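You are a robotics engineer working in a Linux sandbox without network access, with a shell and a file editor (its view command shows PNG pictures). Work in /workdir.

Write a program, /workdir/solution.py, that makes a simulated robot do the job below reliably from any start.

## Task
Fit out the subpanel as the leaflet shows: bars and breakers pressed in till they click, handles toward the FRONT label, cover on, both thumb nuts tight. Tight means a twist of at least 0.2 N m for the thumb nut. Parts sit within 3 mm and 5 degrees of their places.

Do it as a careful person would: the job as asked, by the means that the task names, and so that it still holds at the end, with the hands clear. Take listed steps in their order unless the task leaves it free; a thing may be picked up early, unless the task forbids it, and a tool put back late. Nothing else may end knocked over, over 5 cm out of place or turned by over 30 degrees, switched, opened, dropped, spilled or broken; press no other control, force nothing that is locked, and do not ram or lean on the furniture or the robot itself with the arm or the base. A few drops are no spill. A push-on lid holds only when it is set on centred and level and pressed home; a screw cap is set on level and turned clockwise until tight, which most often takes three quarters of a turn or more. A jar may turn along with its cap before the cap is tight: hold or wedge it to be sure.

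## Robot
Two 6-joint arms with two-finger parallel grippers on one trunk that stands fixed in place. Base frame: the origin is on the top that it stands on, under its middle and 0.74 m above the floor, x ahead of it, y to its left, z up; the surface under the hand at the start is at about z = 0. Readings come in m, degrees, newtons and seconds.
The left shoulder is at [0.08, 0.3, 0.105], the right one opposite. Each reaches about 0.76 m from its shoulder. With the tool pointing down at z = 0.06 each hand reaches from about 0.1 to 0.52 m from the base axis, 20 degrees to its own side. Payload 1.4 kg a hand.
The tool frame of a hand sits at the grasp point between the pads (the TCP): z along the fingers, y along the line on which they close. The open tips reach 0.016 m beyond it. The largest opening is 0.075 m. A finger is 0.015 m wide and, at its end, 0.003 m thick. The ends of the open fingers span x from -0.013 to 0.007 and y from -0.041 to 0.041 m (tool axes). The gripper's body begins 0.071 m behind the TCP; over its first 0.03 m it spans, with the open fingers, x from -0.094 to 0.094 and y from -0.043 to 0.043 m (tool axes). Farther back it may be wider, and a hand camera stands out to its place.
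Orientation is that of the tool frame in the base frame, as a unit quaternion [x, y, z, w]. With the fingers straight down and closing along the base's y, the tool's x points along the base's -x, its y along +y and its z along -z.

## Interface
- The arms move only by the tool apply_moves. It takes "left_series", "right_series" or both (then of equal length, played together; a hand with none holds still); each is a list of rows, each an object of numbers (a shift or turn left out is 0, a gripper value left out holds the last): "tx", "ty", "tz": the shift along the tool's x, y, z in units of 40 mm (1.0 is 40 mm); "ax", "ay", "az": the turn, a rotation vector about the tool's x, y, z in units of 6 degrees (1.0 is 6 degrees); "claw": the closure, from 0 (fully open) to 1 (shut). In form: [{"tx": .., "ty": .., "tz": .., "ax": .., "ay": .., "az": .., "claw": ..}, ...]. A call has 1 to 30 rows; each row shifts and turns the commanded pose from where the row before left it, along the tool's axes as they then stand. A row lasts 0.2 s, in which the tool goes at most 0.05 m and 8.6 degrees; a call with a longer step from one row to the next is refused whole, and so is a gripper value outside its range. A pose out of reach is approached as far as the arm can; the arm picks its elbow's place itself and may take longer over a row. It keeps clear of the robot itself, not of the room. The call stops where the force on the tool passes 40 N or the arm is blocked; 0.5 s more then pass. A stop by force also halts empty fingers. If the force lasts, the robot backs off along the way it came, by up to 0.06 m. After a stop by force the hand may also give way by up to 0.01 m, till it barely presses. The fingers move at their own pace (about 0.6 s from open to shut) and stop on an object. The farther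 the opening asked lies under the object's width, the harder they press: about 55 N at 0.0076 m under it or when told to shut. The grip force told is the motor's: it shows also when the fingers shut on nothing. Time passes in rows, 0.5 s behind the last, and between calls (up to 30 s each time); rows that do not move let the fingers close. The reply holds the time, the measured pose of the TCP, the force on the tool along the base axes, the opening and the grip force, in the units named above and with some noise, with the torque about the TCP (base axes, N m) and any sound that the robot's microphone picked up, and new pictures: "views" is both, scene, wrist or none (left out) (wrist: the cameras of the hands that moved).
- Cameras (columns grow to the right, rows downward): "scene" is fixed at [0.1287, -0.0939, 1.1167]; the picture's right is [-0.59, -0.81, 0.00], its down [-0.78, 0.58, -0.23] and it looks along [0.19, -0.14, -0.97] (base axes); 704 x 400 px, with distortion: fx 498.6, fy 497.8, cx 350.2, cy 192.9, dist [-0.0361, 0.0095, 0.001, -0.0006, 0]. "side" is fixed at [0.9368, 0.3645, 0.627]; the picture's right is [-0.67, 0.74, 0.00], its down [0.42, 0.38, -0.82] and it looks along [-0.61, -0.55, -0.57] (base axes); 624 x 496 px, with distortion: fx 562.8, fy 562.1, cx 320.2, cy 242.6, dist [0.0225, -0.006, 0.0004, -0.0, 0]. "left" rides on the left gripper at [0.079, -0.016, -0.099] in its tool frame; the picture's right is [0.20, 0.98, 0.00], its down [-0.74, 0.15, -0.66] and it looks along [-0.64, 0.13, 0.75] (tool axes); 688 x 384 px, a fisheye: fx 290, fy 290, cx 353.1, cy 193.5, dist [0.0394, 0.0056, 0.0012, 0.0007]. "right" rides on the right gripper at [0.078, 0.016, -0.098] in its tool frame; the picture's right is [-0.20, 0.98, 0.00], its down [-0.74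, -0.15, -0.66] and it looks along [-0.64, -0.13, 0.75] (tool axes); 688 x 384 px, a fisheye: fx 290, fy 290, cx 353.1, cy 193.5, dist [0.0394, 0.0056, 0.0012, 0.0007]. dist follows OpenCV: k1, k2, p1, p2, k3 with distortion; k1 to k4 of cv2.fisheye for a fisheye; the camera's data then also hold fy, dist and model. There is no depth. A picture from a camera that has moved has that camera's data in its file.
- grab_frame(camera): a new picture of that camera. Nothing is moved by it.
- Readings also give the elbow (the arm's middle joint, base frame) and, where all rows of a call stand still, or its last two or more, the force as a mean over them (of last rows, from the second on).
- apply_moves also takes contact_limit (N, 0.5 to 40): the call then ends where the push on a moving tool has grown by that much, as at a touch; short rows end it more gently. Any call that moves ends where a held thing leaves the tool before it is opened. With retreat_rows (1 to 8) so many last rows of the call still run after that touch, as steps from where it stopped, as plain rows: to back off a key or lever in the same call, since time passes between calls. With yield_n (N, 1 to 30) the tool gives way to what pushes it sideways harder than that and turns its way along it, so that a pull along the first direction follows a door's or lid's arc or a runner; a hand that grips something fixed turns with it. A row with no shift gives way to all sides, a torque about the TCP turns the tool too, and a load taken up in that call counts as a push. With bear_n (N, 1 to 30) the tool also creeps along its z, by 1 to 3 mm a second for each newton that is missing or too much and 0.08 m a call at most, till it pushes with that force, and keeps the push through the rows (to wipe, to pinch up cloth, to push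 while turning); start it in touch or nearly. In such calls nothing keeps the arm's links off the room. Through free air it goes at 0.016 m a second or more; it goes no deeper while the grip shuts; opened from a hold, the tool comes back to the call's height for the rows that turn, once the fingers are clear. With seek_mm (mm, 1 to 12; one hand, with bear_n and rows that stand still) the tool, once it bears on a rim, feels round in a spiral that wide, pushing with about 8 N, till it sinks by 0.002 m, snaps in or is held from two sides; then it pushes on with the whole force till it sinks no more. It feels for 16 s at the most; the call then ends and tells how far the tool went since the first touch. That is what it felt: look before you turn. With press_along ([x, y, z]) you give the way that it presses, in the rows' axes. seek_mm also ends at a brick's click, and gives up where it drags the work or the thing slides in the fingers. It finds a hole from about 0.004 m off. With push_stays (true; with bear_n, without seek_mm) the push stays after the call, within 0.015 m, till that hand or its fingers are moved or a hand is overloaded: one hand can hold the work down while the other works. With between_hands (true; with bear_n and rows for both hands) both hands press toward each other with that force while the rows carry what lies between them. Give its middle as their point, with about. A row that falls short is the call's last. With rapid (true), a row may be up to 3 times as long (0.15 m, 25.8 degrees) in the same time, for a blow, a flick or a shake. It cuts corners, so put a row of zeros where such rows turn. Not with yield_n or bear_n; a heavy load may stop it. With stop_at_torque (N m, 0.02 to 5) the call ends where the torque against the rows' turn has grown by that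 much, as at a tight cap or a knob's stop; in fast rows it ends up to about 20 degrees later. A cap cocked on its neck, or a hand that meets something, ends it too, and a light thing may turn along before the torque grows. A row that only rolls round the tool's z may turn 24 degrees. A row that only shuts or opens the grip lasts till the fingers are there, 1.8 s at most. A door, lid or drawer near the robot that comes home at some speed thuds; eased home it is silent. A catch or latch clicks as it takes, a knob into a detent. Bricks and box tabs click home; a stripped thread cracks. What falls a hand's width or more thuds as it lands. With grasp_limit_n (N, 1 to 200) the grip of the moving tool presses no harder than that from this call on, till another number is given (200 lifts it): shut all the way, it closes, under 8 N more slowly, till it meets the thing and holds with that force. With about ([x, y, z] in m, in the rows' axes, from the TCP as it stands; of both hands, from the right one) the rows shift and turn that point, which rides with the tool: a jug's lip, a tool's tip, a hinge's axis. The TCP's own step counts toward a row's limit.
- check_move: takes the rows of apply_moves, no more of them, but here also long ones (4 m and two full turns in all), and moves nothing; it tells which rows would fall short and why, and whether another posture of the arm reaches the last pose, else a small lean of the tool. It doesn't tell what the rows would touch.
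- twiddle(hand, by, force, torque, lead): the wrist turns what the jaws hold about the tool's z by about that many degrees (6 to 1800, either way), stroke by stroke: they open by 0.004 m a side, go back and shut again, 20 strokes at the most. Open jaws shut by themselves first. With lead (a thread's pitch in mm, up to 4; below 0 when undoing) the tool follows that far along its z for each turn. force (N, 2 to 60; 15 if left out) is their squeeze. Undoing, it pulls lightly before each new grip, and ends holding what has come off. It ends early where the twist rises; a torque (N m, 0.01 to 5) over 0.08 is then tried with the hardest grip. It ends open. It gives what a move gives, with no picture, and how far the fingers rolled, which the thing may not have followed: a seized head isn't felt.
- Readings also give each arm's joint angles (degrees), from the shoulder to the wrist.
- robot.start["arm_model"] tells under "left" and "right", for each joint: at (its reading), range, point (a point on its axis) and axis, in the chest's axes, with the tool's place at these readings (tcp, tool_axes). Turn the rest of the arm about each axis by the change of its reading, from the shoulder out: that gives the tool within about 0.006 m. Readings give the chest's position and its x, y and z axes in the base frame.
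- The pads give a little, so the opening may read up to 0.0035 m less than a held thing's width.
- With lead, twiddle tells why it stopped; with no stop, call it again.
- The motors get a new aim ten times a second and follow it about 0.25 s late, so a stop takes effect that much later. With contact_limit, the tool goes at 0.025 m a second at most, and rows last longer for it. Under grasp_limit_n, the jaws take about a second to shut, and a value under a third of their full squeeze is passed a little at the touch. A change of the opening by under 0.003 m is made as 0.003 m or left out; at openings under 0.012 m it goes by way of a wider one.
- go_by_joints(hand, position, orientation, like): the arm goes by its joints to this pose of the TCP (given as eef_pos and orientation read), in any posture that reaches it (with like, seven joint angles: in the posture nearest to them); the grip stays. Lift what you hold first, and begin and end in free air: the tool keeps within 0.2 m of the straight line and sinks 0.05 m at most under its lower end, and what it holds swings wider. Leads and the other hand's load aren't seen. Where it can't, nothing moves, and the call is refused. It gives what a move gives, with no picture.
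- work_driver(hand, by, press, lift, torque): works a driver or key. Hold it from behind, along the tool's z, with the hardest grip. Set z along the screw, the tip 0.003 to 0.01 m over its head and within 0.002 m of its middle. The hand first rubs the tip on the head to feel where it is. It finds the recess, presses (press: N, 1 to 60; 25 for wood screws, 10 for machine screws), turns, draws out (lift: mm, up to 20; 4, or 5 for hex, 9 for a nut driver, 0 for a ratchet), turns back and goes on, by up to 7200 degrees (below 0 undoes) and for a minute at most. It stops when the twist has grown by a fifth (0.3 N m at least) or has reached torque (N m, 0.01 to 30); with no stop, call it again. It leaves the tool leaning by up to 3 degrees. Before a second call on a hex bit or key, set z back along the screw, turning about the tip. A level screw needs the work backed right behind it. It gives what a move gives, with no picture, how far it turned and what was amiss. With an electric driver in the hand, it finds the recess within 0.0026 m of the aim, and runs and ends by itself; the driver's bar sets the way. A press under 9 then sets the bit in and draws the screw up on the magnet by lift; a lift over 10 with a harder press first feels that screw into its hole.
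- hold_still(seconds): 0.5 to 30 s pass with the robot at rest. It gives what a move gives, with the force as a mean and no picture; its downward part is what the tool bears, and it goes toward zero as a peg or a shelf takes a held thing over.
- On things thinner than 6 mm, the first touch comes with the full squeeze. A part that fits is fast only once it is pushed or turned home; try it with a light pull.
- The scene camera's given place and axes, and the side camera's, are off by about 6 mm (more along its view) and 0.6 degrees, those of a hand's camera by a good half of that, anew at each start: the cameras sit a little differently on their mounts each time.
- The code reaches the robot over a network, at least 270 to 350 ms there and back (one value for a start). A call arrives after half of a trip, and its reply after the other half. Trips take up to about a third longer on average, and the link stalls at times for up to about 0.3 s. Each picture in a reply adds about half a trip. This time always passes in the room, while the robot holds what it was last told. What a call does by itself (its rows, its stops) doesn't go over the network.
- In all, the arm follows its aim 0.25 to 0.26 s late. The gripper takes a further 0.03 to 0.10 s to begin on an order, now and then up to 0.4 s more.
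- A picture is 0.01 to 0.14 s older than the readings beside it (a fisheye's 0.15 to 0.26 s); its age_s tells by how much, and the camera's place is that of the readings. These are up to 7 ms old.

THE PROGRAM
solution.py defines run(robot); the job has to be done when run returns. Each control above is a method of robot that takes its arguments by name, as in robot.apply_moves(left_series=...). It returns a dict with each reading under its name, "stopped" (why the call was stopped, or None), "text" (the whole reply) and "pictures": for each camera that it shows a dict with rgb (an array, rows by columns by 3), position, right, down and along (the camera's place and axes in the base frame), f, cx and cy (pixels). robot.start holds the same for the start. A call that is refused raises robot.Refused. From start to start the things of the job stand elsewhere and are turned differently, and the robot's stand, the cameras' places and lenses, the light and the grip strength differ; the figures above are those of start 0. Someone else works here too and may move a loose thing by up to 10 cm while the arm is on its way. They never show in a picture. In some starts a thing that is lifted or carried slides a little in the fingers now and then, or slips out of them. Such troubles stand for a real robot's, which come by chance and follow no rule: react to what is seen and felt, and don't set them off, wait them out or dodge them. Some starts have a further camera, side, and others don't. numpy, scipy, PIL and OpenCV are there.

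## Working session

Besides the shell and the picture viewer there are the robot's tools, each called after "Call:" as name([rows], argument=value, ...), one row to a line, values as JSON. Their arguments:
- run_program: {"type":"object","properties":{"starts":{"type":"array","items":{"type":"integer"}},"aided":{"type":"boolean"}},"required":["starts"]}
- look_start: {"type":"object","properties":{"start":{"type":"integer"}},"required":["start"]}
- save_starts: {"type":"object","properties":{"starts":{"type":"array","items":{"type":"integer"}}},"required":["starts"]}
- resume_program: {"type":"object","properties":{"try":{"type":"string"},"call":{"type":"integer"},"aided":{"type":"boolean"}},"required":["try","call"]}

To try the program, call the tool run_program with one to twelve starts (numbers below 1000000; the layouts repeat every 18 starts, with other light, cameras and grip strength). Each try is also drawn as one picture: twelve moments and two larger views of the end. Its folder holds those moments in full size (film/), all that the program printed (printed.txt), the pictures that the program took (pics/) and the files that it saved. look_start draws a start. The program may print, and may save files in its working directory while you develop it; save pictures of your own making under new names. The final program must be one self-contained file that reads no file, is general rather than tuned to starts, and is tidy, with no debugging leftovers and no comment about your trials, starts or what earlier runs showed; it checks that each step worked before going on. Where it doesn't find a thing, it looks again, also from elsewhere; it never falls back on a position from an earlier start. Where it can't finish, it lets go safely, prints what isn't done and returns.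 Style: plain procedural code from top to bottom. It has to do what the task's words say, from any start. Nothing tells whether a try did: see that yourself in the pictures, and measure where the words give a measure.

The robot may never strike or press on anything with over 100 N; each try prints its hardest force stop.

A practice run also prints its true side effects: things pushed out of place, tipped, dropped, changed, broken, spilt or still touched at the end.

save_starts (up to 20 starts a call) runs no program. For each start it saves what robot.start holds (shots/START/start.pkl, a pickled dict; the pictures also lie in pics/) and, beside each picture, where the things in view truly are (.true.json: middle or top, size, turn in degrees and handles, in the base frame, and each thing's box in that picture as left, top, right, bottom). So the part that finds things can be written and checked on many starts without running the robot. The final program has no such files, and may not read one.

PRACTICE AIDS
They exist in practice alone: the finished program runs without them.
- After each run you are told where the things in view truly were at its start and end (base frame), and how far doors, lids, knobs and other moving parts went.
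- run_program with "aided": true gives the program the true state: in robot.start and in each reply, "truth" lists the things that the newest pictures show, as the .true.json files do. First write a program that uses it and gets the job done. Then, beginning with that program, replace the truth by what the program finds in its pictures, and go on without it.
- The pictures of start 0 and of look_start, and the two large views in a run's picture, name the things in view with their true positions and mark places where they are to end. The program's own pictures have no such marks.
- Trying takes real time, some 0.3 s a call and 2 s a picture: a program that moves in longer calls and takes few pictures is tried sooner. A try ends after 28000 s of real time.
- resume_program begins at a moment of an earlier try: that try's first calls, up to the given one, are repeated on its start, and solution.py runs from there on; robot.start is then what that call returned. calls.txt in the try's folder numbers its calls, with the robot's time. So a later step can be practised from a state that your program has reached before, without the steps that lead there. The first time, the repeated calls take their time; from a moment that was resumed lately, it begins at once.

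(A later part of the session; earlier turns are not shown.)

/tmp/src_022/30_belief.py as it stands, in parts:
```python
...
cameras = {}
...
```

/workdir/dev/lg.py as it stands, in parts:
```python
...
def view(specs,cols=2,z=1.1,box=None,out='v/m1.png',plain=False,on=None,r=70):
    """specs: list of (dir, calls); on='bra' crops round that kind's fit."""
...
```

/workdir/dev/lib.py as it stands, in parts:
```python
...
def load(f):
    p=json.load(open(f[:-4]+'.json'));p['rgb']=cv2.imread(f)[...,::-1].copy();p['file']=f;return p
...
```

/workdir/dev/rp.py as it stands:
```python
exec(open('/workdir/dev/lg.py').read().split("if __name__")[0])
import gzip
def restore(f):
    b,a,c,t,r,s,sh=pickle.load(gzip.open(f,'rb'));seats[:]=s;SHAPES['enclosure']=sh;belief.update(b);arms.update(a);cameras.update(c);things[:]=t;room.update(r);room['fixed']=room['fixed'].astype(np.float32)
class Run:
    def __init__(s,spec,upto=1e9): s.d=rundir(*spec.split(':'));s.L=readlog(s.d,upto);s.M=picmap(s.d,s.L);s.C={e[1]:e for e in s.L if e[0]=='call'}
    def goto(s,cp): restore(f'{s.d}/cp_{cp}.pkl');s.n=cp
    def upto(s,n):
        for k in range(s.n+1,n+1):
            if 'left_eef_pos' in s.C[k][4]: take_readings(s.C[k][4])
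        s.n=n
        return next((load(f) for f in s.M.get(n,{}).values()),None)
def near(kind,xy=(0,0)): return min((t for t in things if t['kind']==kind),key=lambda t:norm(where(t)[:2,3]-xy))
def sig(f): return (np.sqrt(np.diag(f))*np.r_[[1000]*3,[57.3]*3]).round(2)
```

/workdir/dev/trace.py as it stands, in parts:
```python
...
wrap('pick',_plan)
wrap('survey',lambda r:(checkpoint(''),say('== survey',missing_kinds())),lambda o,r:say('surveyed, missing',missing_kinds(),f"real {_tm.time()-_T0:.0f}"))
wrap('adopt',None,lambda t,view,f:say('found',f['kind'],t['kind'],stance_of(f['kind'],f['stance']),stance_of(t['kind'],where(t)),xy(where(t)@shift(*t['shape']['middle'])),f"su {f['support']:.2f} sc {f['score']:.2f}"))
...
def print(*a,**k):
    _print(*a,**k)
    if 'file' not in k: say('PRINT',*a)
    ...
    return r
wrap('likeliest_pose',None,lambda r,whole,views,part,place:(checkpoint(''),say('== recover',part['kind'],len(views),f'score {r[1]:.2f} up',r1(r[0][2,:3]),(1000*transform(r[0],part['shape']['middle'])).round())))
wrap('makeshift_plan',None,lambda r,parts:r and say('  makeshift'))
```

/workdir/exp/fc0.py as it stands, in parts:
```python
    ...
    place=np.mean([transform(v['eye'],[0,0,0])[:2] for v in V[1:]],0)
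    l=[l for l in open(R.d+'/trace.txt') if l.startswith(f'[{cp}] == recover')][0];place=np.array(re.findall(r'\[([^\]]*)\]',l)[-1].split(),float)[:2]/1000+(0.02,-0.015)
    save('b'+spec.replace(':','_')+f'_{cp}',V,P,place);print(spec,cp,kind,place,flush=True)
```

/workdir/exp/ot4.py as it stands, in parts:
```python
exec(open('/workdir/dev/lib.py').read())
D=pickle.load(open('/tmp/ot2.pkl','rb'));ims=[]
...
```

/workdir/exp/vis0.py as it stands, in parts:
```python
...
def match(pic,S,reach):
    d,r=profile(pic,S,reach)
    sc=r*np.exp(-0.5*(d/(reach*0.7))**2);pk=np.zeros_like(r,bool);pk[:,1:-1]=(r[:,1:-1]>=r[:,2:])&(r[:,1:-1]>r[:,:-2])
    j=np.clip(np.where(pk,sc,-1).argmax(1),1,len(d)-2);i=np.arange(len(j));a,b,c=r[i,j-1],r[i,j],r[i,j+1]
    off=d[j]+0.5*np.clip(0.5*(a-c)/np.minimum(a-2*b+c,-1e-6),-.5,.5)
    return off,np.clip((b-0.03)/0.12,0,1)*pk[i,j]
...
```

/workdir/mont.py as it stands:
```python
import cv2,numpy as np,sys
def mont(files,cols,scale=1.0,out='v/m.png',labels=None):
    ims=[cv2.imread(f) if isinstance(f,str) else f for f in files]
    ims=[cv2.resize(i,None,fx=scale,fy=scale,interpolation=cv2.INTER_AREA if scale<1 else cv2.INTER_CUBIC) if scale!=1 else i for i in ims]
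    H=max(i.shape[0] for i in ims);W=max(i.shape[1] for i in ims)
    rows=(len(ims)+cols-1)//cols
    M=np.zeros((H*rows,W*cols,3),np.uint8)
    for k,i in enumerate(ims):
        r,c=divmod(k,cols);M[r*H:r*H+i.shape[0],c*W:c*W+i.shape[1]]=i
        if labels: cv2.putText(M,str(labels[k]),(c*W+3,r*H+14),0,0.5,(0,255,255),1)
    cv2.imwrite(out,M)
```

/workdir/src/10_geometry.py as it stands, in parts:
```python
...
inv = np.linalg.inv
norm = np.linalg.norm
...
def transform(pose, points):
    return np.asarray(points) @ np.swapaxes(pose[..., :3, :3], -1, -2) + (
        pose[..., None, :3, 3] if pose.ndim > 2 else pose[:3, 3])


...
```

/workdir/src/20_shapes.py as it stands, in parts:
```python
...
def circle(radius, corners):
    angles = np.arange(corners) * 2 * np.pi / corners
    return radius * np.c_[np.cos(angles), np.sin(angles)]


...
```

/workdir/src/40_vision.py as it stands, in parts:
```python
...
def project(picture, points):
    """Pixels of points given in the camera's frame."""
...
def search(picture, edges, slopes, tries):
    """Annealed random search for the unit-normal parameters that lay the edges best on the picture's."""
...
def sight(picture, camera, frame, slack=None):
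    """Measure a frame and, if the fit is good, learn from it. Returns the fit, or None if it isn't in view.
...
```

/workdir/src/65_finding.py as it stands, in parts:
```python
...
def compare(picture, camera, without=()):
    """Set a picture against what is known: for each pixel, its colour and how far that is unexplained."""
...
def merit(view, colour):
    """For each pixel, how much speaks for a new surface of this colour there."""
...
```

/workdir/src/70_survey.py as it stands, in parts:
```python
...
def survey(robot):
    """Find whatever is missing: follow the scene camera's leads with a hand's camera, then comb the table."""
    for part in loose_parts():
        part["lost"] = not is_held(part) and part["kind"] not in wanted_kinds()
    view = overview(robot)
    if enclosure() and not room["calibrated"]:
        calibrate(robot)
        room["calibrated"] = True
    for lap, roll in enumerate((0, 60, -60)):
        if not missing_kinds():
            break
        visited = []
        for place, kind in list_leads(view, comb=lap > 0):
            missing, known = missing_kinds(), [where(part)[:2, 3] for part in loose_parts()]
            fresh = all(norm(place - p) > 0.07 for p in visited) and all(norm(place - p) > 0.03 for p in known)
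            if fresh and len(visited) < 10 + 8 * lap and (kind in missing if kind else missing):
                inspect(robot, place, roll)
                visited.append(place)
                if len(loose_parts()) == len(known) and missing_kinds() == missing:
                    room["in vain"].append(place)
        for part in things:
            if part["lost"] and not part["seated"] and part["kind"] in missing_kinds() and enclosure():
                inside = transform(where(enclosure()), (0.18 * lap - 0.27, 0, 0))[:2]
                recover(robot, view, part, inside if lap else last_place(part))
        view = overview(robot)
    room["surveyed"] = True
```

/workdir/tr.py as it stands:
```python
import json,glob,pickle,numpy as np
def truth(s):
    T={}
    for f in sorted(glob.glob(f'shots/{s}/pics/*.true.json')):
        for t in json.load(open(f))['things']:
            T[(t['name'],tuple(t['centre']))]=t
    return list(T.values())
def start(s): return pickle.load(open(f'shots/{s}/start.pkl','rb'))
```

```bash
cd /workdir; export OMP_NUM_THREADS=1; cat dev/lib.py; cat exp/fc1.py; cat > exp/su0.py <<'EOF'
exec(open('/workdir/dev/rp.py').read())
R=Run('044:109',230);R.goto(196)
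sc=min(n for n in R.M if n>196 and 'scene' in R.M[n]);pic=R.upto(sc)
for t in things:
    if not t['lost']: sight(pic,cameras['scene'],t)
v=compare(pic,cameras['scene'])
P=[t for t in things if t['lost']][0]
m=merit(v,P['shape']['solids'][0]['colour']).reshape(v['size'])
a=np.clip(v['odd'].reshape(v['size'])*255,0,255).astype(np.uint8);b=np.clip(m*255,0,255).astype(np.uint8)
im=np.vstack([pic['rgb'],np.dstack([a]*3),np.dstack([b]*3)])
cv2.imwrite('v/m1.png',im[...,::-1])
EOF
python exp/su0.py
```

```text
import sys,glob,json,pickle,time,os
sys.path.insert(0,'/workdir')
for _f in sorted(glob.glob('/workdir/src/*.py')): exec(compile(open(_f).read().replace('np.sqrt(strayed @ firmness @ strayed)}','np.sqrt(strayed @ firmness @ strayed), "edges": edges, "agreed": agreed}'),_f,'exec'))
np.set_printoptions(precision=3,suppress=True,linewidth=170)
from mont import mont
from tr import truth,start
def load(f):
    p=json.load(open(f[:-4]+'.json'));p['rgb']=cv2.imread(f)[...,::-1].copy();p['file']=f;return p
def mm(T): t=to_twist(T);return np.r_[t[:3]*1000,np.degrees(t[3:])].round(2)
def kind_of(t):
    n=t['name']
    return n.split()[0] if 'breaker' in n or 'bar' in n else 'enclosure' if 'enclosure' in n else 'cover' if 'cover' in n else 'nut' if 'nut' in n else None
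def tpose(t,flip=0):
    R=spin(Z,t['yaw'])
    if t['tilt']>45: R=R@(spin(X,90 if flip else -90) if 'bar' in t['name'] else spin(Y,90 if flip else -90))
    return shift(*t['centre'])@R@shift(z=-t['size'][2]/2)
def draw(pic,fits,z=2,box=None,gam=.6):
    im=cv2.resize((255*(pic['rgb'][...,::-1]/255.)**gam).astype(np.uint8),None,fx=z,fy=z,interpolation=cv2.INTER_CUBIC)
    for f in fits:
        if not f: continue
        P=project(pic,transform(f['pose'],f['edges']['points']))
        for q,a in zip((P+.5)*z-.5,f['agreed']): cv2.circle(im,(int(q[0]*16),int(q[1]*16)),9 if z<3 else 14,((0,255,255) if f.get('good',1) else (255,255,0)) if a>.4 else (255,0,255),-1,cv2.LINE_AA,4)
    return im if box is None else im[int(box[1]*z):int(box[3]*z),int(box[0]*z):int(box[2]*z)]
exec(open('/workdir/dev/rp.py').read())
import glob as _g
NAMES=[os.path.basename(f)[:-4] for f in sorted(_g.glob('/tmp/fc/*.pkl'))]
def case(name):
    D=pickle.load(open(f'/tmp/fc/{name}.pkl','rb'));b,a,c,t,r,s,sh=D['state']
    seats[:]=s;SHAPES['enclosure']=sh;belief.update(b);arms.update(a);cameras.update(c);things[:]=t;room.update(r);room['fixed']=room['fixed'].astype(np.float32);room['refuted']=[]
    for v in D['views']: v['seen']=v['seen'].astype(np.float32);v['odd']=v['odd'].astype(np.float32)
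    return D,D['views'],things[D['part']]
def supports(V,part,pose,prior=spread(2,2,2,3,3,3)):
    F=[fit_pose(v['picture'],v['scene'],part,inv(v['eye'])@pose,prior) for v in V[1:]]
    return F,' '.join(f"{f['support']:.2f}/{f['count']:.0f}" if f else '-' for f in F)
def tile(v,part,poses,size=230):
    sh=part['shape'];P=inv(v['eye'])@poses[0];m=transform(P,sh['middle']);c=project(v['picture'],m);r=np.clip(1.25*sh['radius']*v['picture']['f']/norm(m),30,190)
    c=np.clip(c,(r,r),(688-r,384-r));z=size/2/r
    im=cv2.warpAffine((255*(v['picture']['rgb'][...,::-1]/255.)**.55).astype(np.uint8),np.array([[z,0,-z*(c[0]-r)],[0,z,-z*(c[1]-r)]]),(size,size),flags=cv2.INTER_CUBIC)
    for pose,col in zip(poses,((0,255,255),(255,255,0),(255,0,255))):
        e=outline(v['picture'],v['scene'],part,inv(v['eye'])@pose,4/z)
        for p in (e['pixels']-(c-r))*z: cv2.circle(im,tuple(map(int,np.rint(p))),0,col,-1)
    return im
```

View /workdir/v/m1.png

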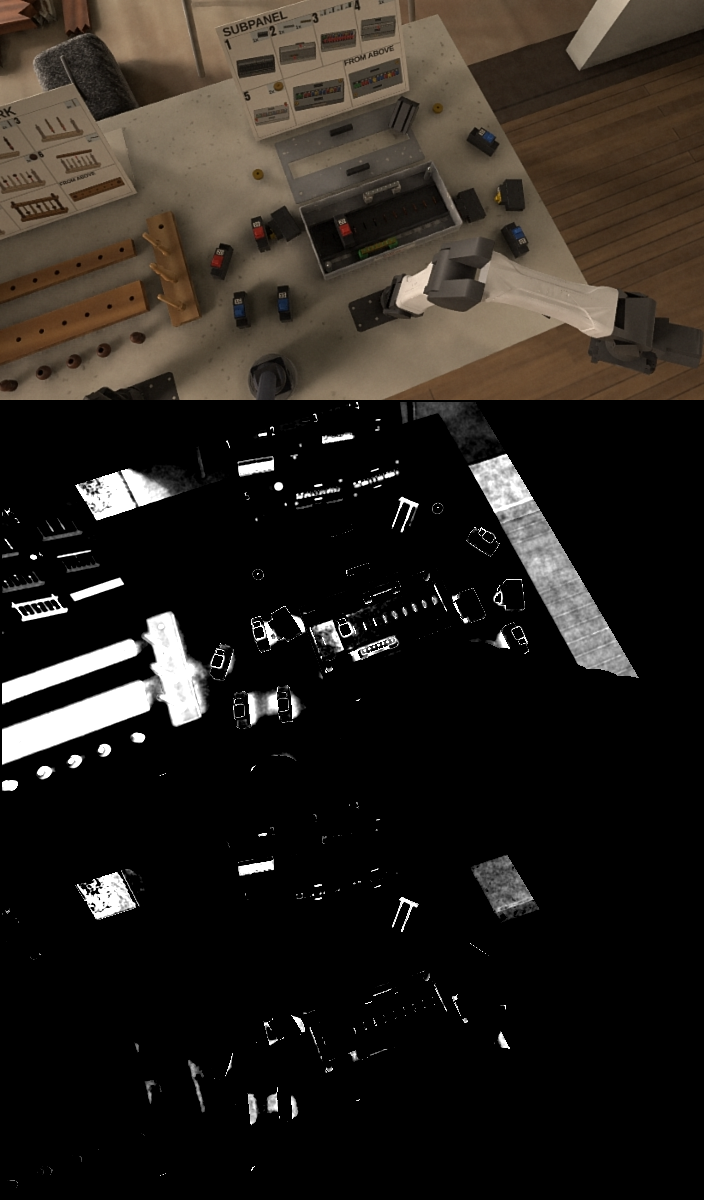

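```bash
cd /workdir; export OMP_NUM_THREADS=1; for d in runs/03[0-9]_* runs/04[0-9]_*; do [ -f $d/trace.txt ] && grep -E "slipped|DROPPED" -B1 $d/trace.txt | grep -E "LOST" | sed "s|^|$(basename $d) |"; done | wc -l; sed -n 1,125p src/20_shapes.py | sed -n 40,125p; cat src/40_vision.py | sed -n 1,120p
```

```text
68
    return {"solids": solids, "points": points, "middle": middle, "radius": norm(points - middle, axis=1).max(),
            "edges": np.concatenate([s["edges"] for s in solids]),
            "owner": np.concatenate([[k] * len(s["edges"]) for k, s in enumerate(solids)]),
            "middles": np.array([s["middle"] for s in solids]), "radii": np.array([s["radius"] for s in solids])}


def enclosure_shape():
    solids = [box((-167, 167), (-84, 84), (0, 4.4), (68, 68, 70)),
              box((-157, 157), (-37.5, 37.5), (4.4, 10), BLACK),
              box((-152, 152), (-53.7, -45), (4.4, 4.6), (100, 97, 92))]
    for k in range(12):
        x = (k - 5.5) * SLOT_PITCH
        solids.append(box((x - 1.1, x + 1.1), (-9, 9), (10, 20.3), COPPER))
    rail = ((37.5, 4.4), (37.5, 17.1), (39.5, 21.8), (44, 21.8), (44, 4.4))
    for s, colour in ((-1, (50, 150, 70)), (1, WHITE)):
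        solids += [box((-168, 168), (s * 82.1, s * 84.9), (0, 52), STEEL),
                   box((s * 165.2, s * 168), (-84.9, 84.9), (0, 52), STEEL),
                   solid([(x, s * y, z) for x in (-157.8, 157.8) for y, z in rail], BLACK),
                   post(s * 150, s * 64, 7.4, (4.4, 52), STEEL),
                   post(s * 150, s * 64, 3.1, (52, 66), SILVER)]
        for end in (-1, 1):
            x, y = s * 30 + end * 36.3, s * 62
            length = (x - 8.4, x + 8.4)
            solids += [box(length, (y - 8.7, y + 8.7), (4.4, 30.2), colour),
                       box((x + end * 4, x + end * 8.4), (y - 8.7, y + 8.7), (30.2, 35), colour),
                       box(length, (y - 8.7, y - 5.3), (30.2, 35), colour),
                       box(length, (y + 5.3, y + 8.7), (30.2, 35), colour)]
    return assemble(solids)


def breaker_shape(colour):
    slots = (-SLOT_PITCH / 2, SLOT_PITCH / 2) if colour == "green" else (0.0,)
    extra = slots[-1]
    half = 11.8 + extra
    walls = [[(-half, 13), (-half, 2), (2 - half, 0)]]
    for x in slots:
        walls += [[(x + s * 1.5, 13), (x + s * 1.5, 2.5), (x + s * 3, 0)] for s in (-1, 1)]
    walls.append([(half, 13), (half, 2), (half - 2, 0)])
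    feet = [solid([(x, y, z) for x, z in a + b for y in (-37, 37)], BLACK) for a, b in zip(walls[::2], walls[1::2])]
    return assemble(feet + [box((-half, half), (-37, 37), (13, 40), BLACK),
                            box((-half, half), (-21.9, 21.9), (40, 56.1), BLACK),
                            box((-10.5 - extra, 10.5 + extra), (-19.2, 5.5), (56.1, 56.4), PAINT[colour]),
                            box((-7 - extra, 7 + extra), (-14.6, -6.2), (56.1, 65.8), PAINT[colour]),
                            box((-7.5, 7.5), (7.8, 18.7), (56.1, 56.4), WHITE)])


def bar_shape(metal, screws):
    solids = [box((-40, 40), (-4.9, 4.9), (0, 14.5), metal)]
    for x in np.arange(-3, 4) * 11.1:
        solids += [post(x, 0, 3.2, (14.5, 16.5), screws, 8),
                   solid([(x + a, y, 6.3 + b) for a, b in circle(2.05, 8) for y in (-5, 5)], (25, 25, 25))]
    return assemble(solids)


def cover_shape():
    solids = []
    for s in (-1, 1):
        solids += [box((-170, 170), (s * 23.1, s * 87), (0, 3), STEEL),
                   box((s * 154, s * 170), (-23.1, 23.1), (0, 3), STEEL),
                   box((-29.2, 29.2), (s * 52.6, s * 63.6), (3, 17.8), BLACK)]
    return assemble(solids)


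def nut_shape():
    return assemble([post(0, 0, 12.55, (4.5, 16), BRASS, 18), post(0, 0, 7, (0, 4.5), BRASS),
                     post(0, 0, 2.7, (-0.1, 16.1), (20, 15, 5))])


# Sections of a finger in the tool frame: z, the span in x, and the span in y from its pad outward.
FINGER_SECTIONS = ((15.6, (-5.4, 6.5), (0.0, 2.7)), (-9.0, (-26.2, 6.2), (0.5, 7.1)),
                   (-43.5, (-58.7, 6.8), (3.2, 20.6)), (-60.0, (-94.0, 7.5), (3.2, 24.0)))


def gripper_shape(width):
    solids = [box((-94, 12), (-66, 66), (-95, -57), FINGER)]
    for s in (-1, 1):
        sections = [[(x, s * (500 * width + y), z) for x in xs for y in ys] for z, xs, ys in FINGER_SECTIONS]
        solids += [solid(a + b, FINGER) for a, b in zip(sections, sections[1:])]
    return assemble(solids)


SHAPES = {"enclosure": enclosure_shape(), "cover": cover_shape(), "nut": nut_shape(),
          "brass": bar_shape(BRASS, PAINT["green"]), "silver": bar_shape(SILVER, SILVER),
          **{colour: breaker_shape(colour) for colour in PAINT}}


# ---------------------------------------------------------------- seeing

MODEL_ERROR = spread(0.2, 0.2, 0.2, 0.1, 0.1, 0.1)
FISHEYE_RADIUS = 335
GOOD_FIT, SURE_FIT = 0.42, 0.52


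def project(picture, points):
    """Pixels of points given in the camera's frame."""
    x, y, z = np.moveaxis(np.asarray(points), -1, 0)
    k = picture["dist"]
    if picture["model"] == "fisheye":
        radius = np.hypot(x, y) + 1e-12
        angle = np.arctan2(radius, z)
        t = angle * angle
        scale = angle * (1 + t * (k[0] + t * (k[1] + t * (k[2] + t * k[3])))) / radius
        u, v = x * scale, y * scale
    else:
        a, b = np.clip(x / np.maximum(z, 1e-3), -2, 2), np.clip(y / np.maximum(z, 1e-3), -2, 2)
        r = a * a + b * b
        scale = 1 + r * (k[0] + r * (k[1] + r * k[4]))
        u = a * scale + 2 * k[2] * a * b + k[3] * (r + 2 * a * a)
        v = b * scale + k[2] * (r + 2 * b * b) + 2 * k[3] * a * b
    return np.stack([picture["f"] * u + picture["cx"], picture["fy"] * v + picture["cy"]], -1)


def sight_lines(picture, pixels):
    """Unit rays, in the camera's frame, through pixels."""
    centre, focal = np.array([picture["cx"], picture["cy"]]), np.array([picture["f"], picture["fy"]])
    flat = (pixels - centre) / focal
    for _ in range(4):
        if picture["model"] == "fisheye":
            angle = norm(flat, axis=-1, keepdims=True)
            rays = np.concatenate([flat * np.sinc(angle / np.pi), np.cos(angle)], -1)
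        else:
            rays = np.concatenate([flat, np.ones_like(flat[..., :1])], -1)
        flat = flat + 0.93 * (pixels - project(picture, rays)) / focal
    return rays / norm(rays, axis=-1, keepdims=True)


def in_picture(picture, pixels, margin=4):
    height, width = picture["rgb"].shape[:2]
    u, v = np.moveaxis(pixels, -1, 0)
    inside = (u > margin) & (u < width - 1 - margin) & (v > margin) & (v < height - 1 - margin)
    if picture["model"] == "fisheye":
        inside &= np.hypot(u - picture["cx"], v - picture["cy"]) < FISHEYE_RADIUS - margin
    return inside


def scenery(camera, without=()):
    """The grippers and the known things, each with its pose in the camera; and the table's pose there."""
    from_base = inv(where(camera))
    frames = [f for f in [*arms.values(), *things] if not f.get("lost") and not any(f is w for w in without)]
    return {"table": from_base, "bodies": [(frame, from_base @ where(frame)) for frame in frames]}


def cast(scene, rays):
    """For each ray: the distance to what it meets, which body and solid that is, its colour and its normal."""
    up = scene["table"][:3, Z]
    depth = (up @ scene["table"][:3, 3]) / np.minimum(rays @ up, -1e-3) + 2e-4
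    body, part = np.full(len(rays), -1), np.full(len(rays), -1)
    colour, normal = np.tile(np.array(TABLE, float), (len(rays), 1)), np.tile(up, (len(rays), 1))
    for number, (frame, pose) in enumerate(scene["bodies"]):
        shape, eye = frame["shape"], inv(pose)[:3, 3]
        local = rays @ pose[:3, :3]
        near = np.flatnonzero(passes_near(local, (shape["middle"] - eye)[None], shape["radius"])[:, 0])
        hits = passes_near(local[near], shape["middles"] - eye, shape["radii"])
        for k in np.flatnonzero(hits.any(0)):
            planes, i = shape["solids"][k]["planes"], near[hits[:, k]]
            rate = local[i] @ planes[:, :3].T + 1e-12
            reach = -(planes[:, :3] @ eye + planes[:, 3]) / rate
            entries = np.where(rate < 0, reach, -np.inf)
            entry = entries.max(1)
            met = (entry < np.where(rate > 0, reach, np.inf).min(1)) & (entry > 0) & (entry < depth[i])
            i = i[met]
            depth[i], body[i], part[i], colour[i] = entry[met], number, k, shape["solids"][k]["colour"]
            normal[i] = planes[entries[met].argmax(1), :3] @ pose[:3, :3].T
    return depth, body, part, colour, normal


def passes_near(rays, centres, radii):
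    """Which rays meet which spheres."""
    outside = (centres ** 2).sum(1) - radii ** 2
    return rays @ centres.T > np.where(outside > 0, np.sqrt(np.abs(outside)), -9.0)


def outline(picture, scene, frame, pose, gap=3.0):
    """Points on the frame's edges that should show in the picture, with the change of colour across each.

    Where that change is slight or one side is a mirror, its sign can't be foretold. Brass keeps only its hue,
    and silver only that it is bluer than the table where it faces up.
    """
    shape = frame["shape"]
    scene = {"table": scene["table"], "bodies": [(frame, pose)] + [b for b in scene["bodies"] if b[0] is not frame]}
    ends = project(picture, transform(pose, shape["edges"]))
    lengths = norm(ends[:, 1] - ends[:, 0], axis=1)
    counts = np.clip(np.round(lengths / gap), lengths > 0.7, 150).astype(int)
    edge = np.repeat(np.arange(len(counts)), counts)
    along = (np.arange(len(edge)) - np.repeat(np.cumsum(counts) - counts, counts) + 0.5) / counts[edge]
    span = shape["edges"][edge, 1] - shape["edges"][edge, 0]
    points = shape["edges"][edge, 0] + span * along[:, None]
    seen = transform(pose, points)
    pixels = project(picture, seen)
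    inside = in_picture(picture, pixels) & (seen[:, Z] > 0.01)
    points, span, seen, pixels, edge = (a[inside] for a in (points, span, seen, pixels, edge))
    across = (project(picture, transform(pose, points + span * 1e-3)) - pixels)[:, ::-1] * (1, -1)
    across /= norm(across, axis=1, keepdims=True) + 1e-12
    step = 1.2 if picture["model"] == "fisheye" else 0.6
    rays = sight_lines(picture, np.concatenate([pixels - step * across, pixels + step * across, pixels]))
    depth, body, part, colour, normal = (a.reshape(3, len(points), *a.shape[1:]) for a in cast(scene, rays))
    distance = norm(seen, axis=1)
    own = (body[:2] == 0) & (part[:2] == shape["owner"][edge])
    grippers = [k for k, (other, _) in enumerate(scene["bodies"]) if k and "joints" in other]
    shown = (depth[2] > distance - 0.0012) & own.any(0) & (own | (depth[:2] > distance - 0.012)).all(0)
    shown &= ~np.isin(body, grippers).any(0)
    mirror, upward = (colour[:2] == SILVER).all(-1), normal @ scene["table"][:3, Z]
    rim = mirror.any(0) & ((body[0] != body[1]) | (part[0] != part[1]))
    bluer = np.diff(1.0 * (mirror & (upward[:2] > 0.7)), axis=0)[0] * ((body[:2] < 0) | mirror).all(0)
    bluer *= shape["radii"][shape["owner"][edge]] > 0.01
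    repainted = (np.abs(colour[0] - colour[1]).max(1) > 10) | (body[0] != body[1]) | rim
```

```bash
cd /workdir; export OMP_NUM_THREADS=1; mkdir -p /tmp/ch; cat > exp/ch0.py <<'EOF'
exec(open('/workdir/dev/rp.py').read())
def slim(v): return dict(size=v['size'],eye=v['eye'],shown=v['shown'],depth=v['depth'].astype(np.float32),seen=v['seen'].astype(np.float16),odd=v['odd'].astype(np.float16),body=v['body'].astype(np.int8),rays=v['rays'].astype(np.float32),grain=v['grain'],picture={k:x for k,x in v['picture'].items() if isinstance(k,str) and k!='soft'})
def over(R,cp,n):
    R.goto(cp);pic=R.upto(n) if n>cp else load(R.M[n]['scene'])
    for t in things:
        if not t['lost']: sight(pic,cameras['scene'],t)
    return compare(pic,cameras['scene'])
D=sorted(d for d in glob.glob('/workdir/runs/0[34]*_start*') if os.path.exists(d+'/trace.txt'))
for d in D[int(sys.argv[1])::2]:
    L=open(d+'/trace.txt').read().splitlines();R=None
    for i,l in enumerate(L):
        m=re.match(r'\[(\d+)\] LOST (\w+) \[(.*)\]',l)
        if not m or not any('slipped' in x or 'DROPPED' in x for x in L[i+1:i+3]): continue
        kind=m[2];fell=np.array(m[3].split(),float)/1000
        prev=[int(re.match(r'\[(\d+)',x)[1]) for x in L[:i] if 'surveyed' in x];nxt=[int(re.match(r'\[(\d+)',x)[1]) for x in L[i:] if '== survey' in x]
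        if not prev or not nxt: continue
        j=next((k for k in range(i,len(L)) if 'surveyed' in L[k]),len(L))
        F=[x for x in L[i:j] if re.search(r'\] found '+r'\w+ '+kind,x) or '== recover '+kind in x]
        tr=np.array(re.findall(r'\[([^\]]*)\]',F[-1])[-1].split(),float)[:2]/1000 if F else None
        how=F[-1].split('] ',1)[1][:60] if F else ''
        try:
            R=R or Run(os.path.basename(d).replace('_start',':'))
            sc=min(n for n in R.M if n>nxt[0] and 'scene' in R.M[n]);s0=max(n for n in R.M if n<=prev[-1] and 'scene' in R.M[n])
            a=slim(over(R,prev[-1],s0));b=slim(over(R,nxt[0],sc))
        except Exception as e: print(d,l,'ERR',repr(e)[:80]);continue
        name=os.path.basename(d).replace('_start','_')+'_'+m[1]
        pickle.dump(dict(a=a,b=b,kind=kind,fell=fell,truth=tr,how=how),open(f'/tmp/ch/{name}.pkl','wb'))
        print(name,kind,fell,tr,'' if tr is None else round(1000*norm(tr-fell[:2])),how,flush=True)
EOF
(timeout 550 python exp/ch0.py 0 > /tmp/ch0.txt 2>&1 &) ; timeout 550 python exp/ch0.py 1 > /tmp/ch1.txt 2>&1; sleep 5; cat /tmp/ch0.txt /tmp/ch1.txt | sort; du -sh /tmp/ch
```

```text
030_56_161 brass [ 0.184 -0.002  0.098] [0.598 0.706] 820 found brass brass 2 2 [598 706] su 0.78 sc 0.87
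030_59_214 yellow [ 0.271 -0.37   0.076] [ 0.273 -0.371] 2 == recover yellow 6 score 1.20 up [0.0, 0.1, 1.0] [ 273. -37
030_59_258 yellow [ 0.28  -0.27   0.107] [ 0.277 -0.307] 37 == recover yellow 6 score 0.71 up [-1.0, -0.0, -0.2] [ 277. 
030_59_598 cover [ 0.284 -0.284  0.13 ] [ 0.296 -0.285] 12 == recover cover 6 score 1.13 up [0.0, -0.1, 1.0] [ 296. -28
030_60_541 yellow [ 0.234 -0.29   0.105] [ 0.358 -0.26 ] 128 == recover yellow 6 score 1.24 up [-0.6, 0.7, -0.5] [ 358. -
030_60_622 yellow [ 0.377 -0.43   0.095] [ 0.485 -0.52 ] 141 found yellow yellow 1 1 [ 485 -520] su 0.91 sc 0.95
030_60_657 yellow [ 0.327 -0.461  0.053] [ 0.312 -0.474] 20 found yellow yellow 2 2 [ 312 -474] su 0.79 sc 0.62
030_60_762 nut [ 0.239 -0.101  0.122] [ 0.226 -0.287] 186 == recover nut 6 score 0.54 up [-0.6, 0.8, -0.1] [ 226. -287
030_61_168 yellow [ 0.324 -0.059  0.104] [ 0.283 -0.044] 44 == recover yellow 6 score 1.01 up [0.8, 0.6, 0.4] [283. -44.
030_61_660 nut [ 0.441 -0.402  0.106] [ 0.453 -0.413] 16 found nut nut 0 0 [ 453 -413] su 0.90 sc 0.96
030_61_822 nut [0.221 0.082 0.024] [0.226 0.081] 5 found nut nut 0 0 [226  81] su 0.92 sc 0.97
030_62_552 cover [ 0.427 -0.284  0.122] [ 0.47  -0.292] 44 == recover cover 6 score 0.93 up [0.0, 0.3, 0.9] [ 470. -292
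030_63_86 silver [ 0.375 -0.17   0.094] [ 0.662 -0.045] 313 found silver silver 0 0 [662 -45] su 0.46 sc 0.85
031_67_105 yellow [ 0.3   -0.353  0.089] [ 0.288 -0.381] 30 found yellow yellow 0 0 [ 288 -381] su 0.82 sc 0.73
031_67_485 yellow [ 0.374 -0.307  0.038] [ 0.355 -0.301] 20 found yellow yellow 0 0 [ 355 -301] su 0.89 sc 0.72
031_70_336 red [ 0.371 -0.008  0.032] [ 0.389 -0.04 ] 37 found red red 2 2 [389 -40] su 0.89 sc 0.91
032_72_199 brass [0.182 0.089 0.098] [0.152 0.14 ] 59 found brass brass 1 1 [152 140] su 0.75 sc 0.93
032_72_257 brass [0.15  0.122 0.029] [0.148 0.118] 4 found brass brass 0 0 [148 118] su 0.83 sc 0.70
032_72_801 cover [ 0.393 -0.215  0.109] [ 0.431 -0.239] 45 == recover cover 6 score 0.98 up [0.0, 0.4, 0.9] [ 431. -239
032_73_150 green [ 0.317 -0.578  0.029] [ 0.316 -0.58 ] 2 found green green 0 0 [ 316 -580] su 0.87 sc 0.74
032_73_168 blue [0.155 0.023 0.027] [0.164 0.018] 10 found blue blue 0 0 [164  18] su 0.88 sc 0.60
032_74_211 yellow [ 0.247 -0.123  0.074] [ 0.246 -0.123] 1 == recover yellow 6 score 1.26 up [0.0, 0.2, 1.0] [ 246. -12
032_75_1246 nut [ 0.434 -0.327  0.026] [ 0.428 -0.326] 6 found nut nut 0 0 [ 428 -326] su 0.85 sc 0.82
032_76_279 red [ 0.32  -0.04   0.108] [ 0.328 -0.02 ] 22 found red red 0 0 [328 -20] su 0.77 sc 0.55
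032_76_348 yellow [ 0.319 -0.069  0.027] [ 0.318 -0.07 ] 1 == recover yellow 6 score 1.72 up [0.0, -0.0, 1.0] [318. -70
032_78_270 blue [ 0.233 -0.331  0.06 ] [ 0.234 -0.332] 1 == recover blue 6 score 1.22 up [0.0, 0.0, 1.0] [ 234. -332.
032_78_344 blue [ 0.264 -0.38   0.106] [ 0.249 -0.438] 60 found blue blue 2 2 [ 249 -438] su 0.88 sc 0.74
032_78_601 blue [ 0.339 -0.455  0.015] [ 0.332 -0.445] 12 found blue blue 0 0 [ 332 -445] su 0.88 sc 0.66
032_87_381 blue [0.22  0.039 0.028] [0.22  0.038] 1 found blue blue 0 0 [220  38] su 0.93 sc 0.77
032_87_561 cover [ 0.368 -0.293  0.133] [ 0.396 -0.29 ] 28 found cover cover 0 0 [ 396 -290] su 0.92 sc 1.25
037_105_353 blue [0.137 0.081 0.03 ] [0.14  0.083] 4 found blue blue 0 0 [140  83] su 0.75 sc 0.56
037_82_537 blue [0.178 0.086 0.059] [0.185 0.025] 61 found blue blue 0 0 [185  25] su 0.88 sc 0.75
037_82_587 cover [ 0.442 -0.311  0.115] [ 0.477 -0.321] 36 == recover cover 6 score 0.72 up [-0.0, -0.3, 1.0] [ 477. -3
037_82_99 brass [ 0.442 -0.139  0.078] [ 0.438 -0.11 ] 29 found brass brass 1 1 [ 438 -110] su 0.69 sc 0.94
037_83_227 blue [ 0.109 -0.021  0.028] [ 0.099 -0.023] 10 found blue blue 0 0 [ 99 -23] su 0.95 sc 0.35
038_86_295 blue [0.129 0.119 0.04 ] [0.082 0.088] 56 found blue blue 2 2 [82 88] su 0.73 sc 0.90
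042_101_128 yellow [ 0.184 -0.616  0.027] [ 0.183 -0.616] 1 found yellow yellow 0 0 [ 183 -616] su 0.84 sc 0.59
043_200_124 brass [ 0.183 -0.006  0.099] [0.231 0.012] 51 == recover brass 5 score 3.02 up [-0.0, -1.0, -0.0] [231.  1
043_200_419 red [ 0.242 -0.148  0.107] [ 0.214 -0.161] 31 == recover red 5 score 3.36 up [0.0, 0.9, 0.4] [ 214. -161. 
043_201_217 silver [ 0.315 -0.079  0.096] [ 0.32  -0.083] 6 == recover silver 5 score 0.95 up [0.1, -1.0, -0.1] [320. -8
043_202_171 blue [ 0.269 -0.426  0.106] [ 0.26  -0.404] 24 == recover blue 5 score 2.04 up [1.0, -0.0, 0.0] [ 260. -404
043_202_283 yellow [ 0.163 -0.64   0.03 ] [ 0.167 -0.621] 19 == recover yellow 5 score 6.09 up [0.7, 0.0, 0.8] [ 167. -62
043_202_454 yellow [ 0.291 -0.229  0.108] [ 0.523 -0.148] 246 found yellow yellow 2 2 [ 523 -148] su 0.91 sc 0.73
043_202_587 yellow [ 0.523 -0.181  0.043] [ 0.521 -0.15 ] 31 found yellow yellow 2 2 [ 521 -150] su 0.92 sc 0.86
043_203_238 yellow [ 0.263 -0.373  0.107] [ 0.297 -0.345] 44 == recover yellow 5 score 2.15 up [0.8, 0.6, 0.1] [ 297. -34
043_203_530 cover [ 0.268 -0.285  0.13 ] [ 0.284 -0.286] 16 == recover cover 5 score 1.75 up [-0.0, -0.1, 1.0] [ 284. -2
043_204_470 red [ 0.231 -0.26   0.106] [ 0.317 -0.434] 194 found red red 1 1 [ 317 -434] su 0.73 sc 0.71
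043_204_706 nut [ 0.265 -0.068  0.108] [ 0.284 -0.077] 21 == recover nut 5 score 4.56 up [0.0, 0.0, 1.0] [284. -77.  6
043_205_192 yellow [0.349 0.018 0.036] [0.346 0.014] 5 found yellow yellow 0 0 [346  14] su 0.84 sc 0.63
043_205_216 red [ 0.254 -0.034  0.1  ] [0.26  0.038] 72 found yellow red 2 2 [260  38] su 0.68 sc 0.38
043_205_698 nut [ 0.434 -0.406  0.107] [ 0.447 -0.416] 16 found nut nut 0 0 [ 447 -416] su 0.88 sc 0.92
043_206_534 cover [ 0.42  -0.282  0.121] [ 0.453 -0.285] 33 == recover cover 5 score 1.17 up [-0.0, 0.3, 0.9] [ 453. -28
043_207_387 green [0.197 0.09  0.108] [0.194 0.094] 5 == recover green 5 score 9.89 up [-0.3, 0.0, 1.0] [194.  94.
043_207_95 silver [ 0.357 -0.159  0.082] [ 0.369 -0.18 ] 24 found silver silver 0 0 [ 369 -180] su 0.62 sc 0.40
044_102_150 silver [0.129 0.1   0.025] [0.125 0.093] 8 found silver silver 1 1 [125  93] su 0.77 sc 0.92
044_104_149 blue [ 0.256 -0.298  0.03 ] [ 0.255 -0.298] 1 found blue blue 0 0 [ 255 -298] su 0.84 sc 0.46
044_106_397 blue [ 0.37  -0.589  0.027] [ 0.371 -0.588] 1 found blue blue 0 0 [ 371 -588] su 0.92 sc 0.67
044_106_607 nut [ 0.452 -0.519  0.072] [ 0.459 -0.532] 15 found nut nut 0 0 [ 459 -532] su 0.83 sc 0.77
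044_109_193 green [ 0.368 -0.44   0.12 ] [ 0.286 -0.209] 245 == recover green 5 score -0.19 up [-0.8, -0.3, -0.5] [ 286. 
920M	/tmp/ch
```

```bash
cd /workdir; export OMP_NUM_THREADS=1; cat > exp/ch1.py <<'EOF'
exec(open('/workdir/dev/lib.py').read())
def get(n):
    D=pickle.load(open(f'/tmp/ch/{n}.pkl','rb'))
    for v in (D['a'],D['b']): v['seen']=v['seen'].astype(np.float32);v['odd']=v['odd'].astype(np.float32)
    if n=='044_109_193': D['truth']=np.array([.477,-.501])
    return D
def change(view,earlier):
    alike=view['shown']&earlier['shown']&(np.abs(view['depth']-earlier['depth'])<0.004)
    alike=cv2.erode(alike.reshape(view['size']).astype(np.uint8),np.ones((5,5))).ravel()
    ratio=np.log((view['seen']+0.1)/(earlier['seen']+0.1))
    return alike,ratio
if sys.argv[0].endswith('ch1.py'):
  ims=[]
  for n in sys.argv[1].split(','):
    D=get(n);v=D['b'];alike,ratio=change(v,D['a'])
    c=np.clip(128+ratio*250,0,255).astype(np.uint8);c[alike==0]=(60,60,110);c=c.reshape(*v['size'],3).copy()
    p=project(v['picture'],transform(inv(v['eye']),[*D['truth'],0.03]));cv2.circle(c,tuple(map(int,p)),30,(255,255,0),1)
    m=project(v['picture'],transform(inv(v['eye']),[*D['fell'][:2],0.03]));x,y=np.clip(np.rint((m+p)/2).astype(int),(160,125),(544,275))
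    cv2.putText(c,n+' '+D['kind'],(x-155,y-110),0,.45,(255,255,255))
    ims.append(np.hstack([v['picture']['rgb'][y-125:y+125,x-160:x+160],c[y-125:y+125,x-160:x+160]]))
  cv2.imwrite('v/m1.png',np.vstack([np.hstack(ims[i:i+2]) for i in range(0,len(ims),2)])[...,::-1])
EOF
python exp/ch1.py 044_109_193,043_202_454,043_204_470,030_60_541,043_201_217,030_60_762,030_63_86,030_56_161
```

```text
(no output)
```

View /workdir/v/m1.png

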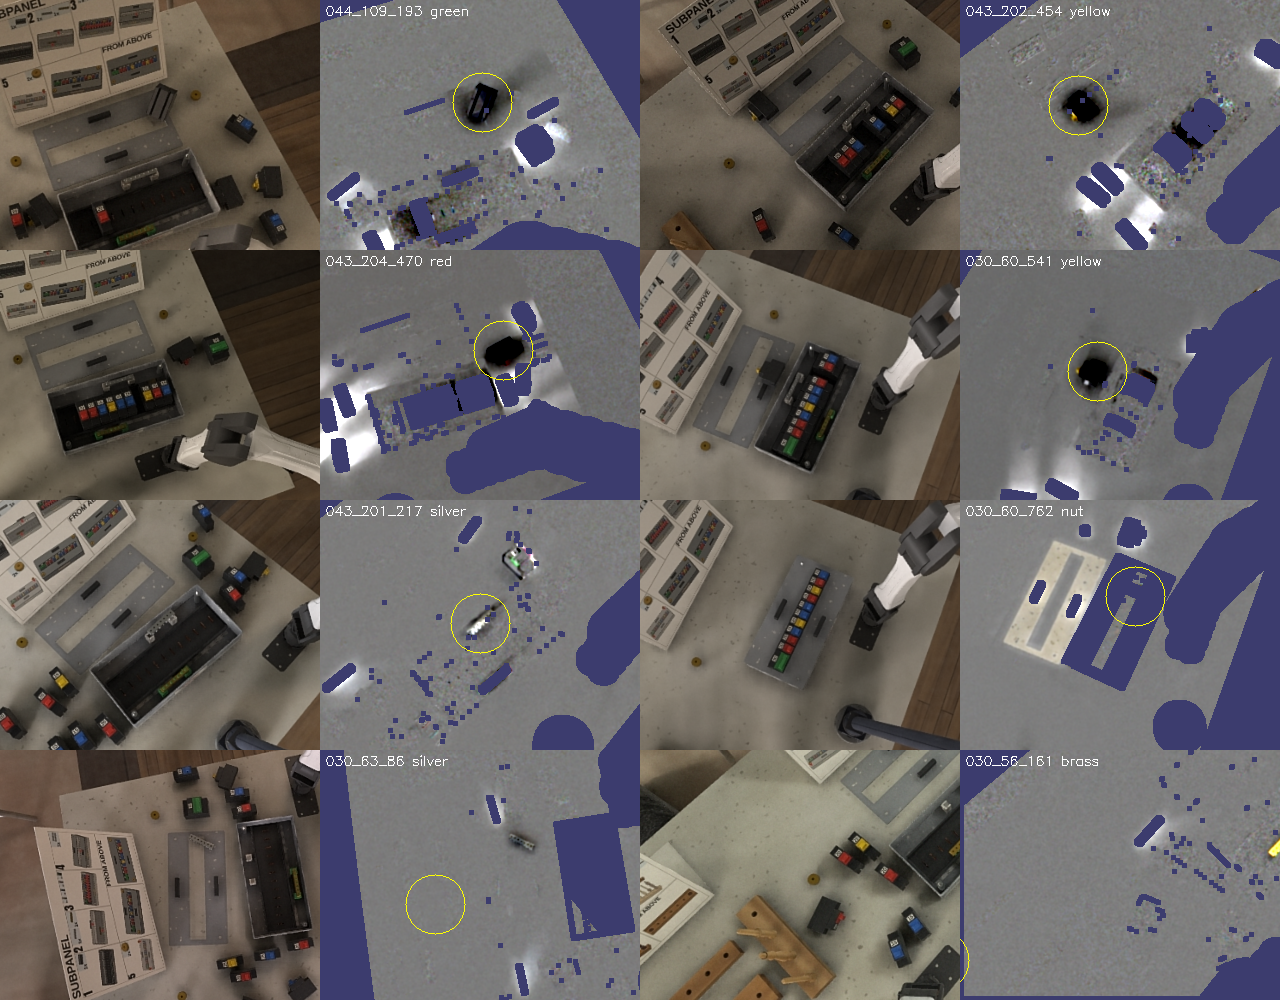

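```bash
cd /workdir; export OMP_NUM_THREADS=1; cat > exp/ch2.py <<'EOF'
exec(open('/workdir/exp/ch1.py').read())
def changed_places(view, earlier, thr=0.035):
    alike = view["shown"] & earlier["shown"] & ((view["body"] < 0) == (earlier["body"] < 0))
    alike &= np.abs(view["depth"] - earlier["depth"]) < 0.006
    alike = cv2.morphologyEx(np.uint8(alike).reshape(view["size"]), cv2.MORPH_CLOSE, np.ones((3, 3)))
    ratio = np.float32(np.log((view["seen"] + 0.25) / (earlier["seen"] + 0.25))).reshape(*view["size"], 3)
    detail = norm(cv2.GaussianBlur(ratio, (0, 0), 0.8) - cv2.GaussianBlur(ratio, (0, 0), 2.5), axis=2)
    news = np.clip(detail / thr - 1, 0, 2) * cv2.erode(alike, np.ones((11, 11)))
    news = cv2.GaussianBlur(np.float32(news), (0, 0), 9)
    peaks = np.flatnonzero((news == cv2.dilate(news, np.ones((31, 31)))) & (news > 0.02))
    peaks = peaks[np.argsort(-news.ravel()[peaks])]
    return transform(view["eye"], view["rays"][peaks] * (view["depth"][peaks, None] - 0.015))[:, :2],news.ravel()[peaks]
if sys.argv[0].endswith('ch2.py'):
  for f in sorted(glob.glob('/tmp/ch/*.pkl')):
    n=os.path.basename(f)[:-4];D=get(n);P,s=changed_places(D['b'],D['a'],float(sys.argv[1]))
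    print(f"{n:12s} {D['kind']:7s} moved {1000*norm(D['truth']-D['fell'][:2]):4.0f} {'R' if 'recover' in D['how'] else 'f'} |",' '.join(f"{1000*norm(p-D['truth']):4.0f}/{x:.2f}" for p,x in zip(P[:6],s)))
EOF
python exp/ch2.py 0.05
```

```text
030_56_161   brass   moved  820 f |  792/0.90
030_59_214   yellow  moved    2 R |    7/0.76  347/0.30  262/0.25   93/0.22  313/0.16  423/0.05
030_59_258   yellow  moved   37 R |   22/0.77  101/0.22
030_59_598   cover   moved   12 R |   54/1.46  152/1.24  131/1.18  386/0.04
030_60_541   yellow  moved  128 R |   37/0.48  147/0.19  425/0.04
030_60_622   yellow  moved  141 f |    3/0.73  324/0.08
030_60_657   yellow  moved   20 f |   19/0.70
030_60_762   nut     moved  186 R |  545/0.40   72/0.13
030_61_168   yellow  moved   44 R |    8/1.20  134/0.31  178/0.30  177/0.16  451/0.14  682/0.14
030_61_660   nut     moved   16 f |    3/0.29  863/0.18  337/0.09  380/0.09  258/0.06  553/0.05
030_61_822   nut     moved    5 f |    3/0.45  660/0.14  781/0.07  922/0.06  725/0.06  811/0.06
030_62_552   cover   moved   44 R |  284/0.41  529/0.37  175/0.22  210/0.12  108/0.11  260/0.11
030_63_86    silver  moved  313 f |  313/0.15
031_67_105   yellow  moved   30 f |  485/0.06  628/0.05  431/0.04  154/0.03
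031_67_485   yellow  moved   20 f |   27/0.50  447/0.37  430/0.33  182/0.23  585/0.07  467/0.04
031_70_336   red     moved   37 f |  147/0.37   88/0.32   54/0.14  590/0.11  289/0.06  395/0.06
032_72_199   brass   moved   59 f |    2/0.59  945/0.09  323/0.05  204/0.04  248/0.03  297/0.03
032_72_257   brass   moved    4 f |   15/0.14  926/0.02
032_72_801   cover   moved   45 R |   92/0.36  187/0.29  187/0.17  237/0.03
032_73_150   green   moved    2 f |  414/0.44  267/0.22  470/0.13  889/0.11   98/0.11   58/0.09
032_73_168   blue    moved   10 f |  243/0.22  629/0.15  463/0.12  677/0.09   46/0.08  181/0.07
032_74_211   yellow  moved    1 R |    9/1.14  177/0.25  249/0.07  381/0.02
032_75_1246  nut     moved    6 f |  540/0.03  164/0.03
032_76_279   red     moved   22 f |  570/0.37  135/0.28   35/0.16  139/0.16  441/0.15   36/0.13
032_76_348   yellow  moved    1 R |  298/0.25  178/0.20  156/0.12  584/0.12
032_78_270   blue    moved    1 R |   21/1.23  419/0.46  312/0.28  480/0.05  266/0.04  145/0.03
032_78_344   blue    moved   60 f |   65/0.58  401/0.15  149/0.13  272/0.08  313/0.03
032_78_601   blue    moved   12 f |   25/0.88  173/0.31  251/0.09  381/0.07  306/0.05  631/0.04
032_87_381   blue    moved    1 f |   19/0.77  161/0.42  509/0.30  147/0.06  639/0.06  342/0.05
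032_87_561   cover   moved   28 f |  307/0.11 1087/0.05
037_105_353  blue    moved    4 f |  615/1.48  148/0.36  435/0.10  318/0.04  622/0.02
037_82_537   blue    moved   61 f |   19/0.53  494/0.29  152/0.23  401/0.08  346/0.02
037_82_587   cover   moved   36 R |  390/0.03
037_82_99    brass   moved   29 f |   22/0.49  298/0.02  304/0.02
037_83_227   blue    moved   10 f |  443/0.43  166/0.25  557/0.21
038_86_295   blue    moved   56 f |   35/0.38   34/0.37  315/0.33  187/0.23  387/0.19  366/0.19
042_101_128  yellow  moved    1 f |  100/0.04
043_200_124  brass   moved   51 R |    4/0.92
043_200_419  red     moved   31 R |   36/0.99  298/0.42  375/0.38  152/0.31  491/0.03  169/0.03
043_201_217  silver  moved    6 R |    7/0.77  180/0.64  274/0.03  154/0.02
043_202_171  blue    moved   24 R |   38/1.12  377/0.12  241/0.09  263/0.09  217/0.08  324/0.06
043_202_283  yellow  moved   19 R |  511/0.40  583/0.33  113/0.28  368/0.12  103/0.09 1069/0.08
043_202_454  yellow  moved  246 f |    9/0.70  334/0.39  227/0.35  690/0.27  276/0.13  536/0.13
043_202_587  yellow  moved   31 f |  700/0.10  322/0.07  355/0.06  424/0.06  243/0.05  484/0.04
043_203_238  yellow  moved   44 R |   19/0.53   94/0.53  225/0.50  127/0.24  221/0.10  265/0.08
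043_203_530  cover   moved   16 R |  151/1.33   93/0.95   58/0.94  462/0.04  589/0.03  660/0.03
043_204_470  red     moved  194 f |   24/0.64  389/0.43  421/0.28  586/0.27 1048/0.08  169/0.06
043_204_706  nut     moved   21 R |  682/0.08  505/0.03
043_205_192  yellow  moved    5 f |   82/0.41  130/0.19  247/0.06  178/0.06  248/0.04
043_205_216  red     moved   72 f |   24/0.36   70/0.28
043_205_698  nut     moved   16 f |    1/0.33  698/0.03  540/0.03
043_206_534  cover   moved   33 R |  109/0.28  343/0.18  172/0.15
043_207_387  green   moved    5 R |   30/1.02  707/0.13  247/0.10  192/0.06  487/0.04  580/0.04
043_207_95   silver  moved   24 f |    6/0.40  779/0.13  256/0.11  299/0.08  384/0.05  121/0.05
044_102_150  silver  moved    8 f |   16/0.24  375/0.05  716/0.03
044_104_149  blue    moved    1 f |  433/0.09  349/0.05  544/0.02  180/0.02
044_106_397  blue    moved    1 f |  451/0.37  492/0.27  200/0.11  615/0.10  309/0.06  162/0.06
044_106_607  nut     moved   15 f |    2/0.24  393/0.23  233/0.12
044_106_922  nut     moved    9 f |    4/0.24
044_108_227  blue    moved   97 f |   45/0.41  177/0.18  526/0.15  495/0.07  295/0.06  399/0.05
044_108_247  yellow  moved    5 f |   49/0.06
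044_108_359  yellow  moved    9 f |  397/0.50  113/0.21  893/0.09   53/0.03
044_108_670  red     moved    3 f |   11/0.74  234/0.26  150/0.18  451/0.07  317/0.05
044_109_193  green   moved  125 R |   23/1.18  417/0.45  178/0.23  419/0.23  180/0.10  299/0.09
044_110_228  blue    moved   11 f |  269/0.27  433/0.12  191/0.07   49/0.04  530/0.03  327/0.03
044_110_272  red     moved    3 f |  138/0.40  276/0.03
044_110_425  blue    moved    5 f |  656/0.42  307/0.13  537/0.07  487/0.03
044_110_518  red     moved   28 f |   31/0.50  404/0.20
```

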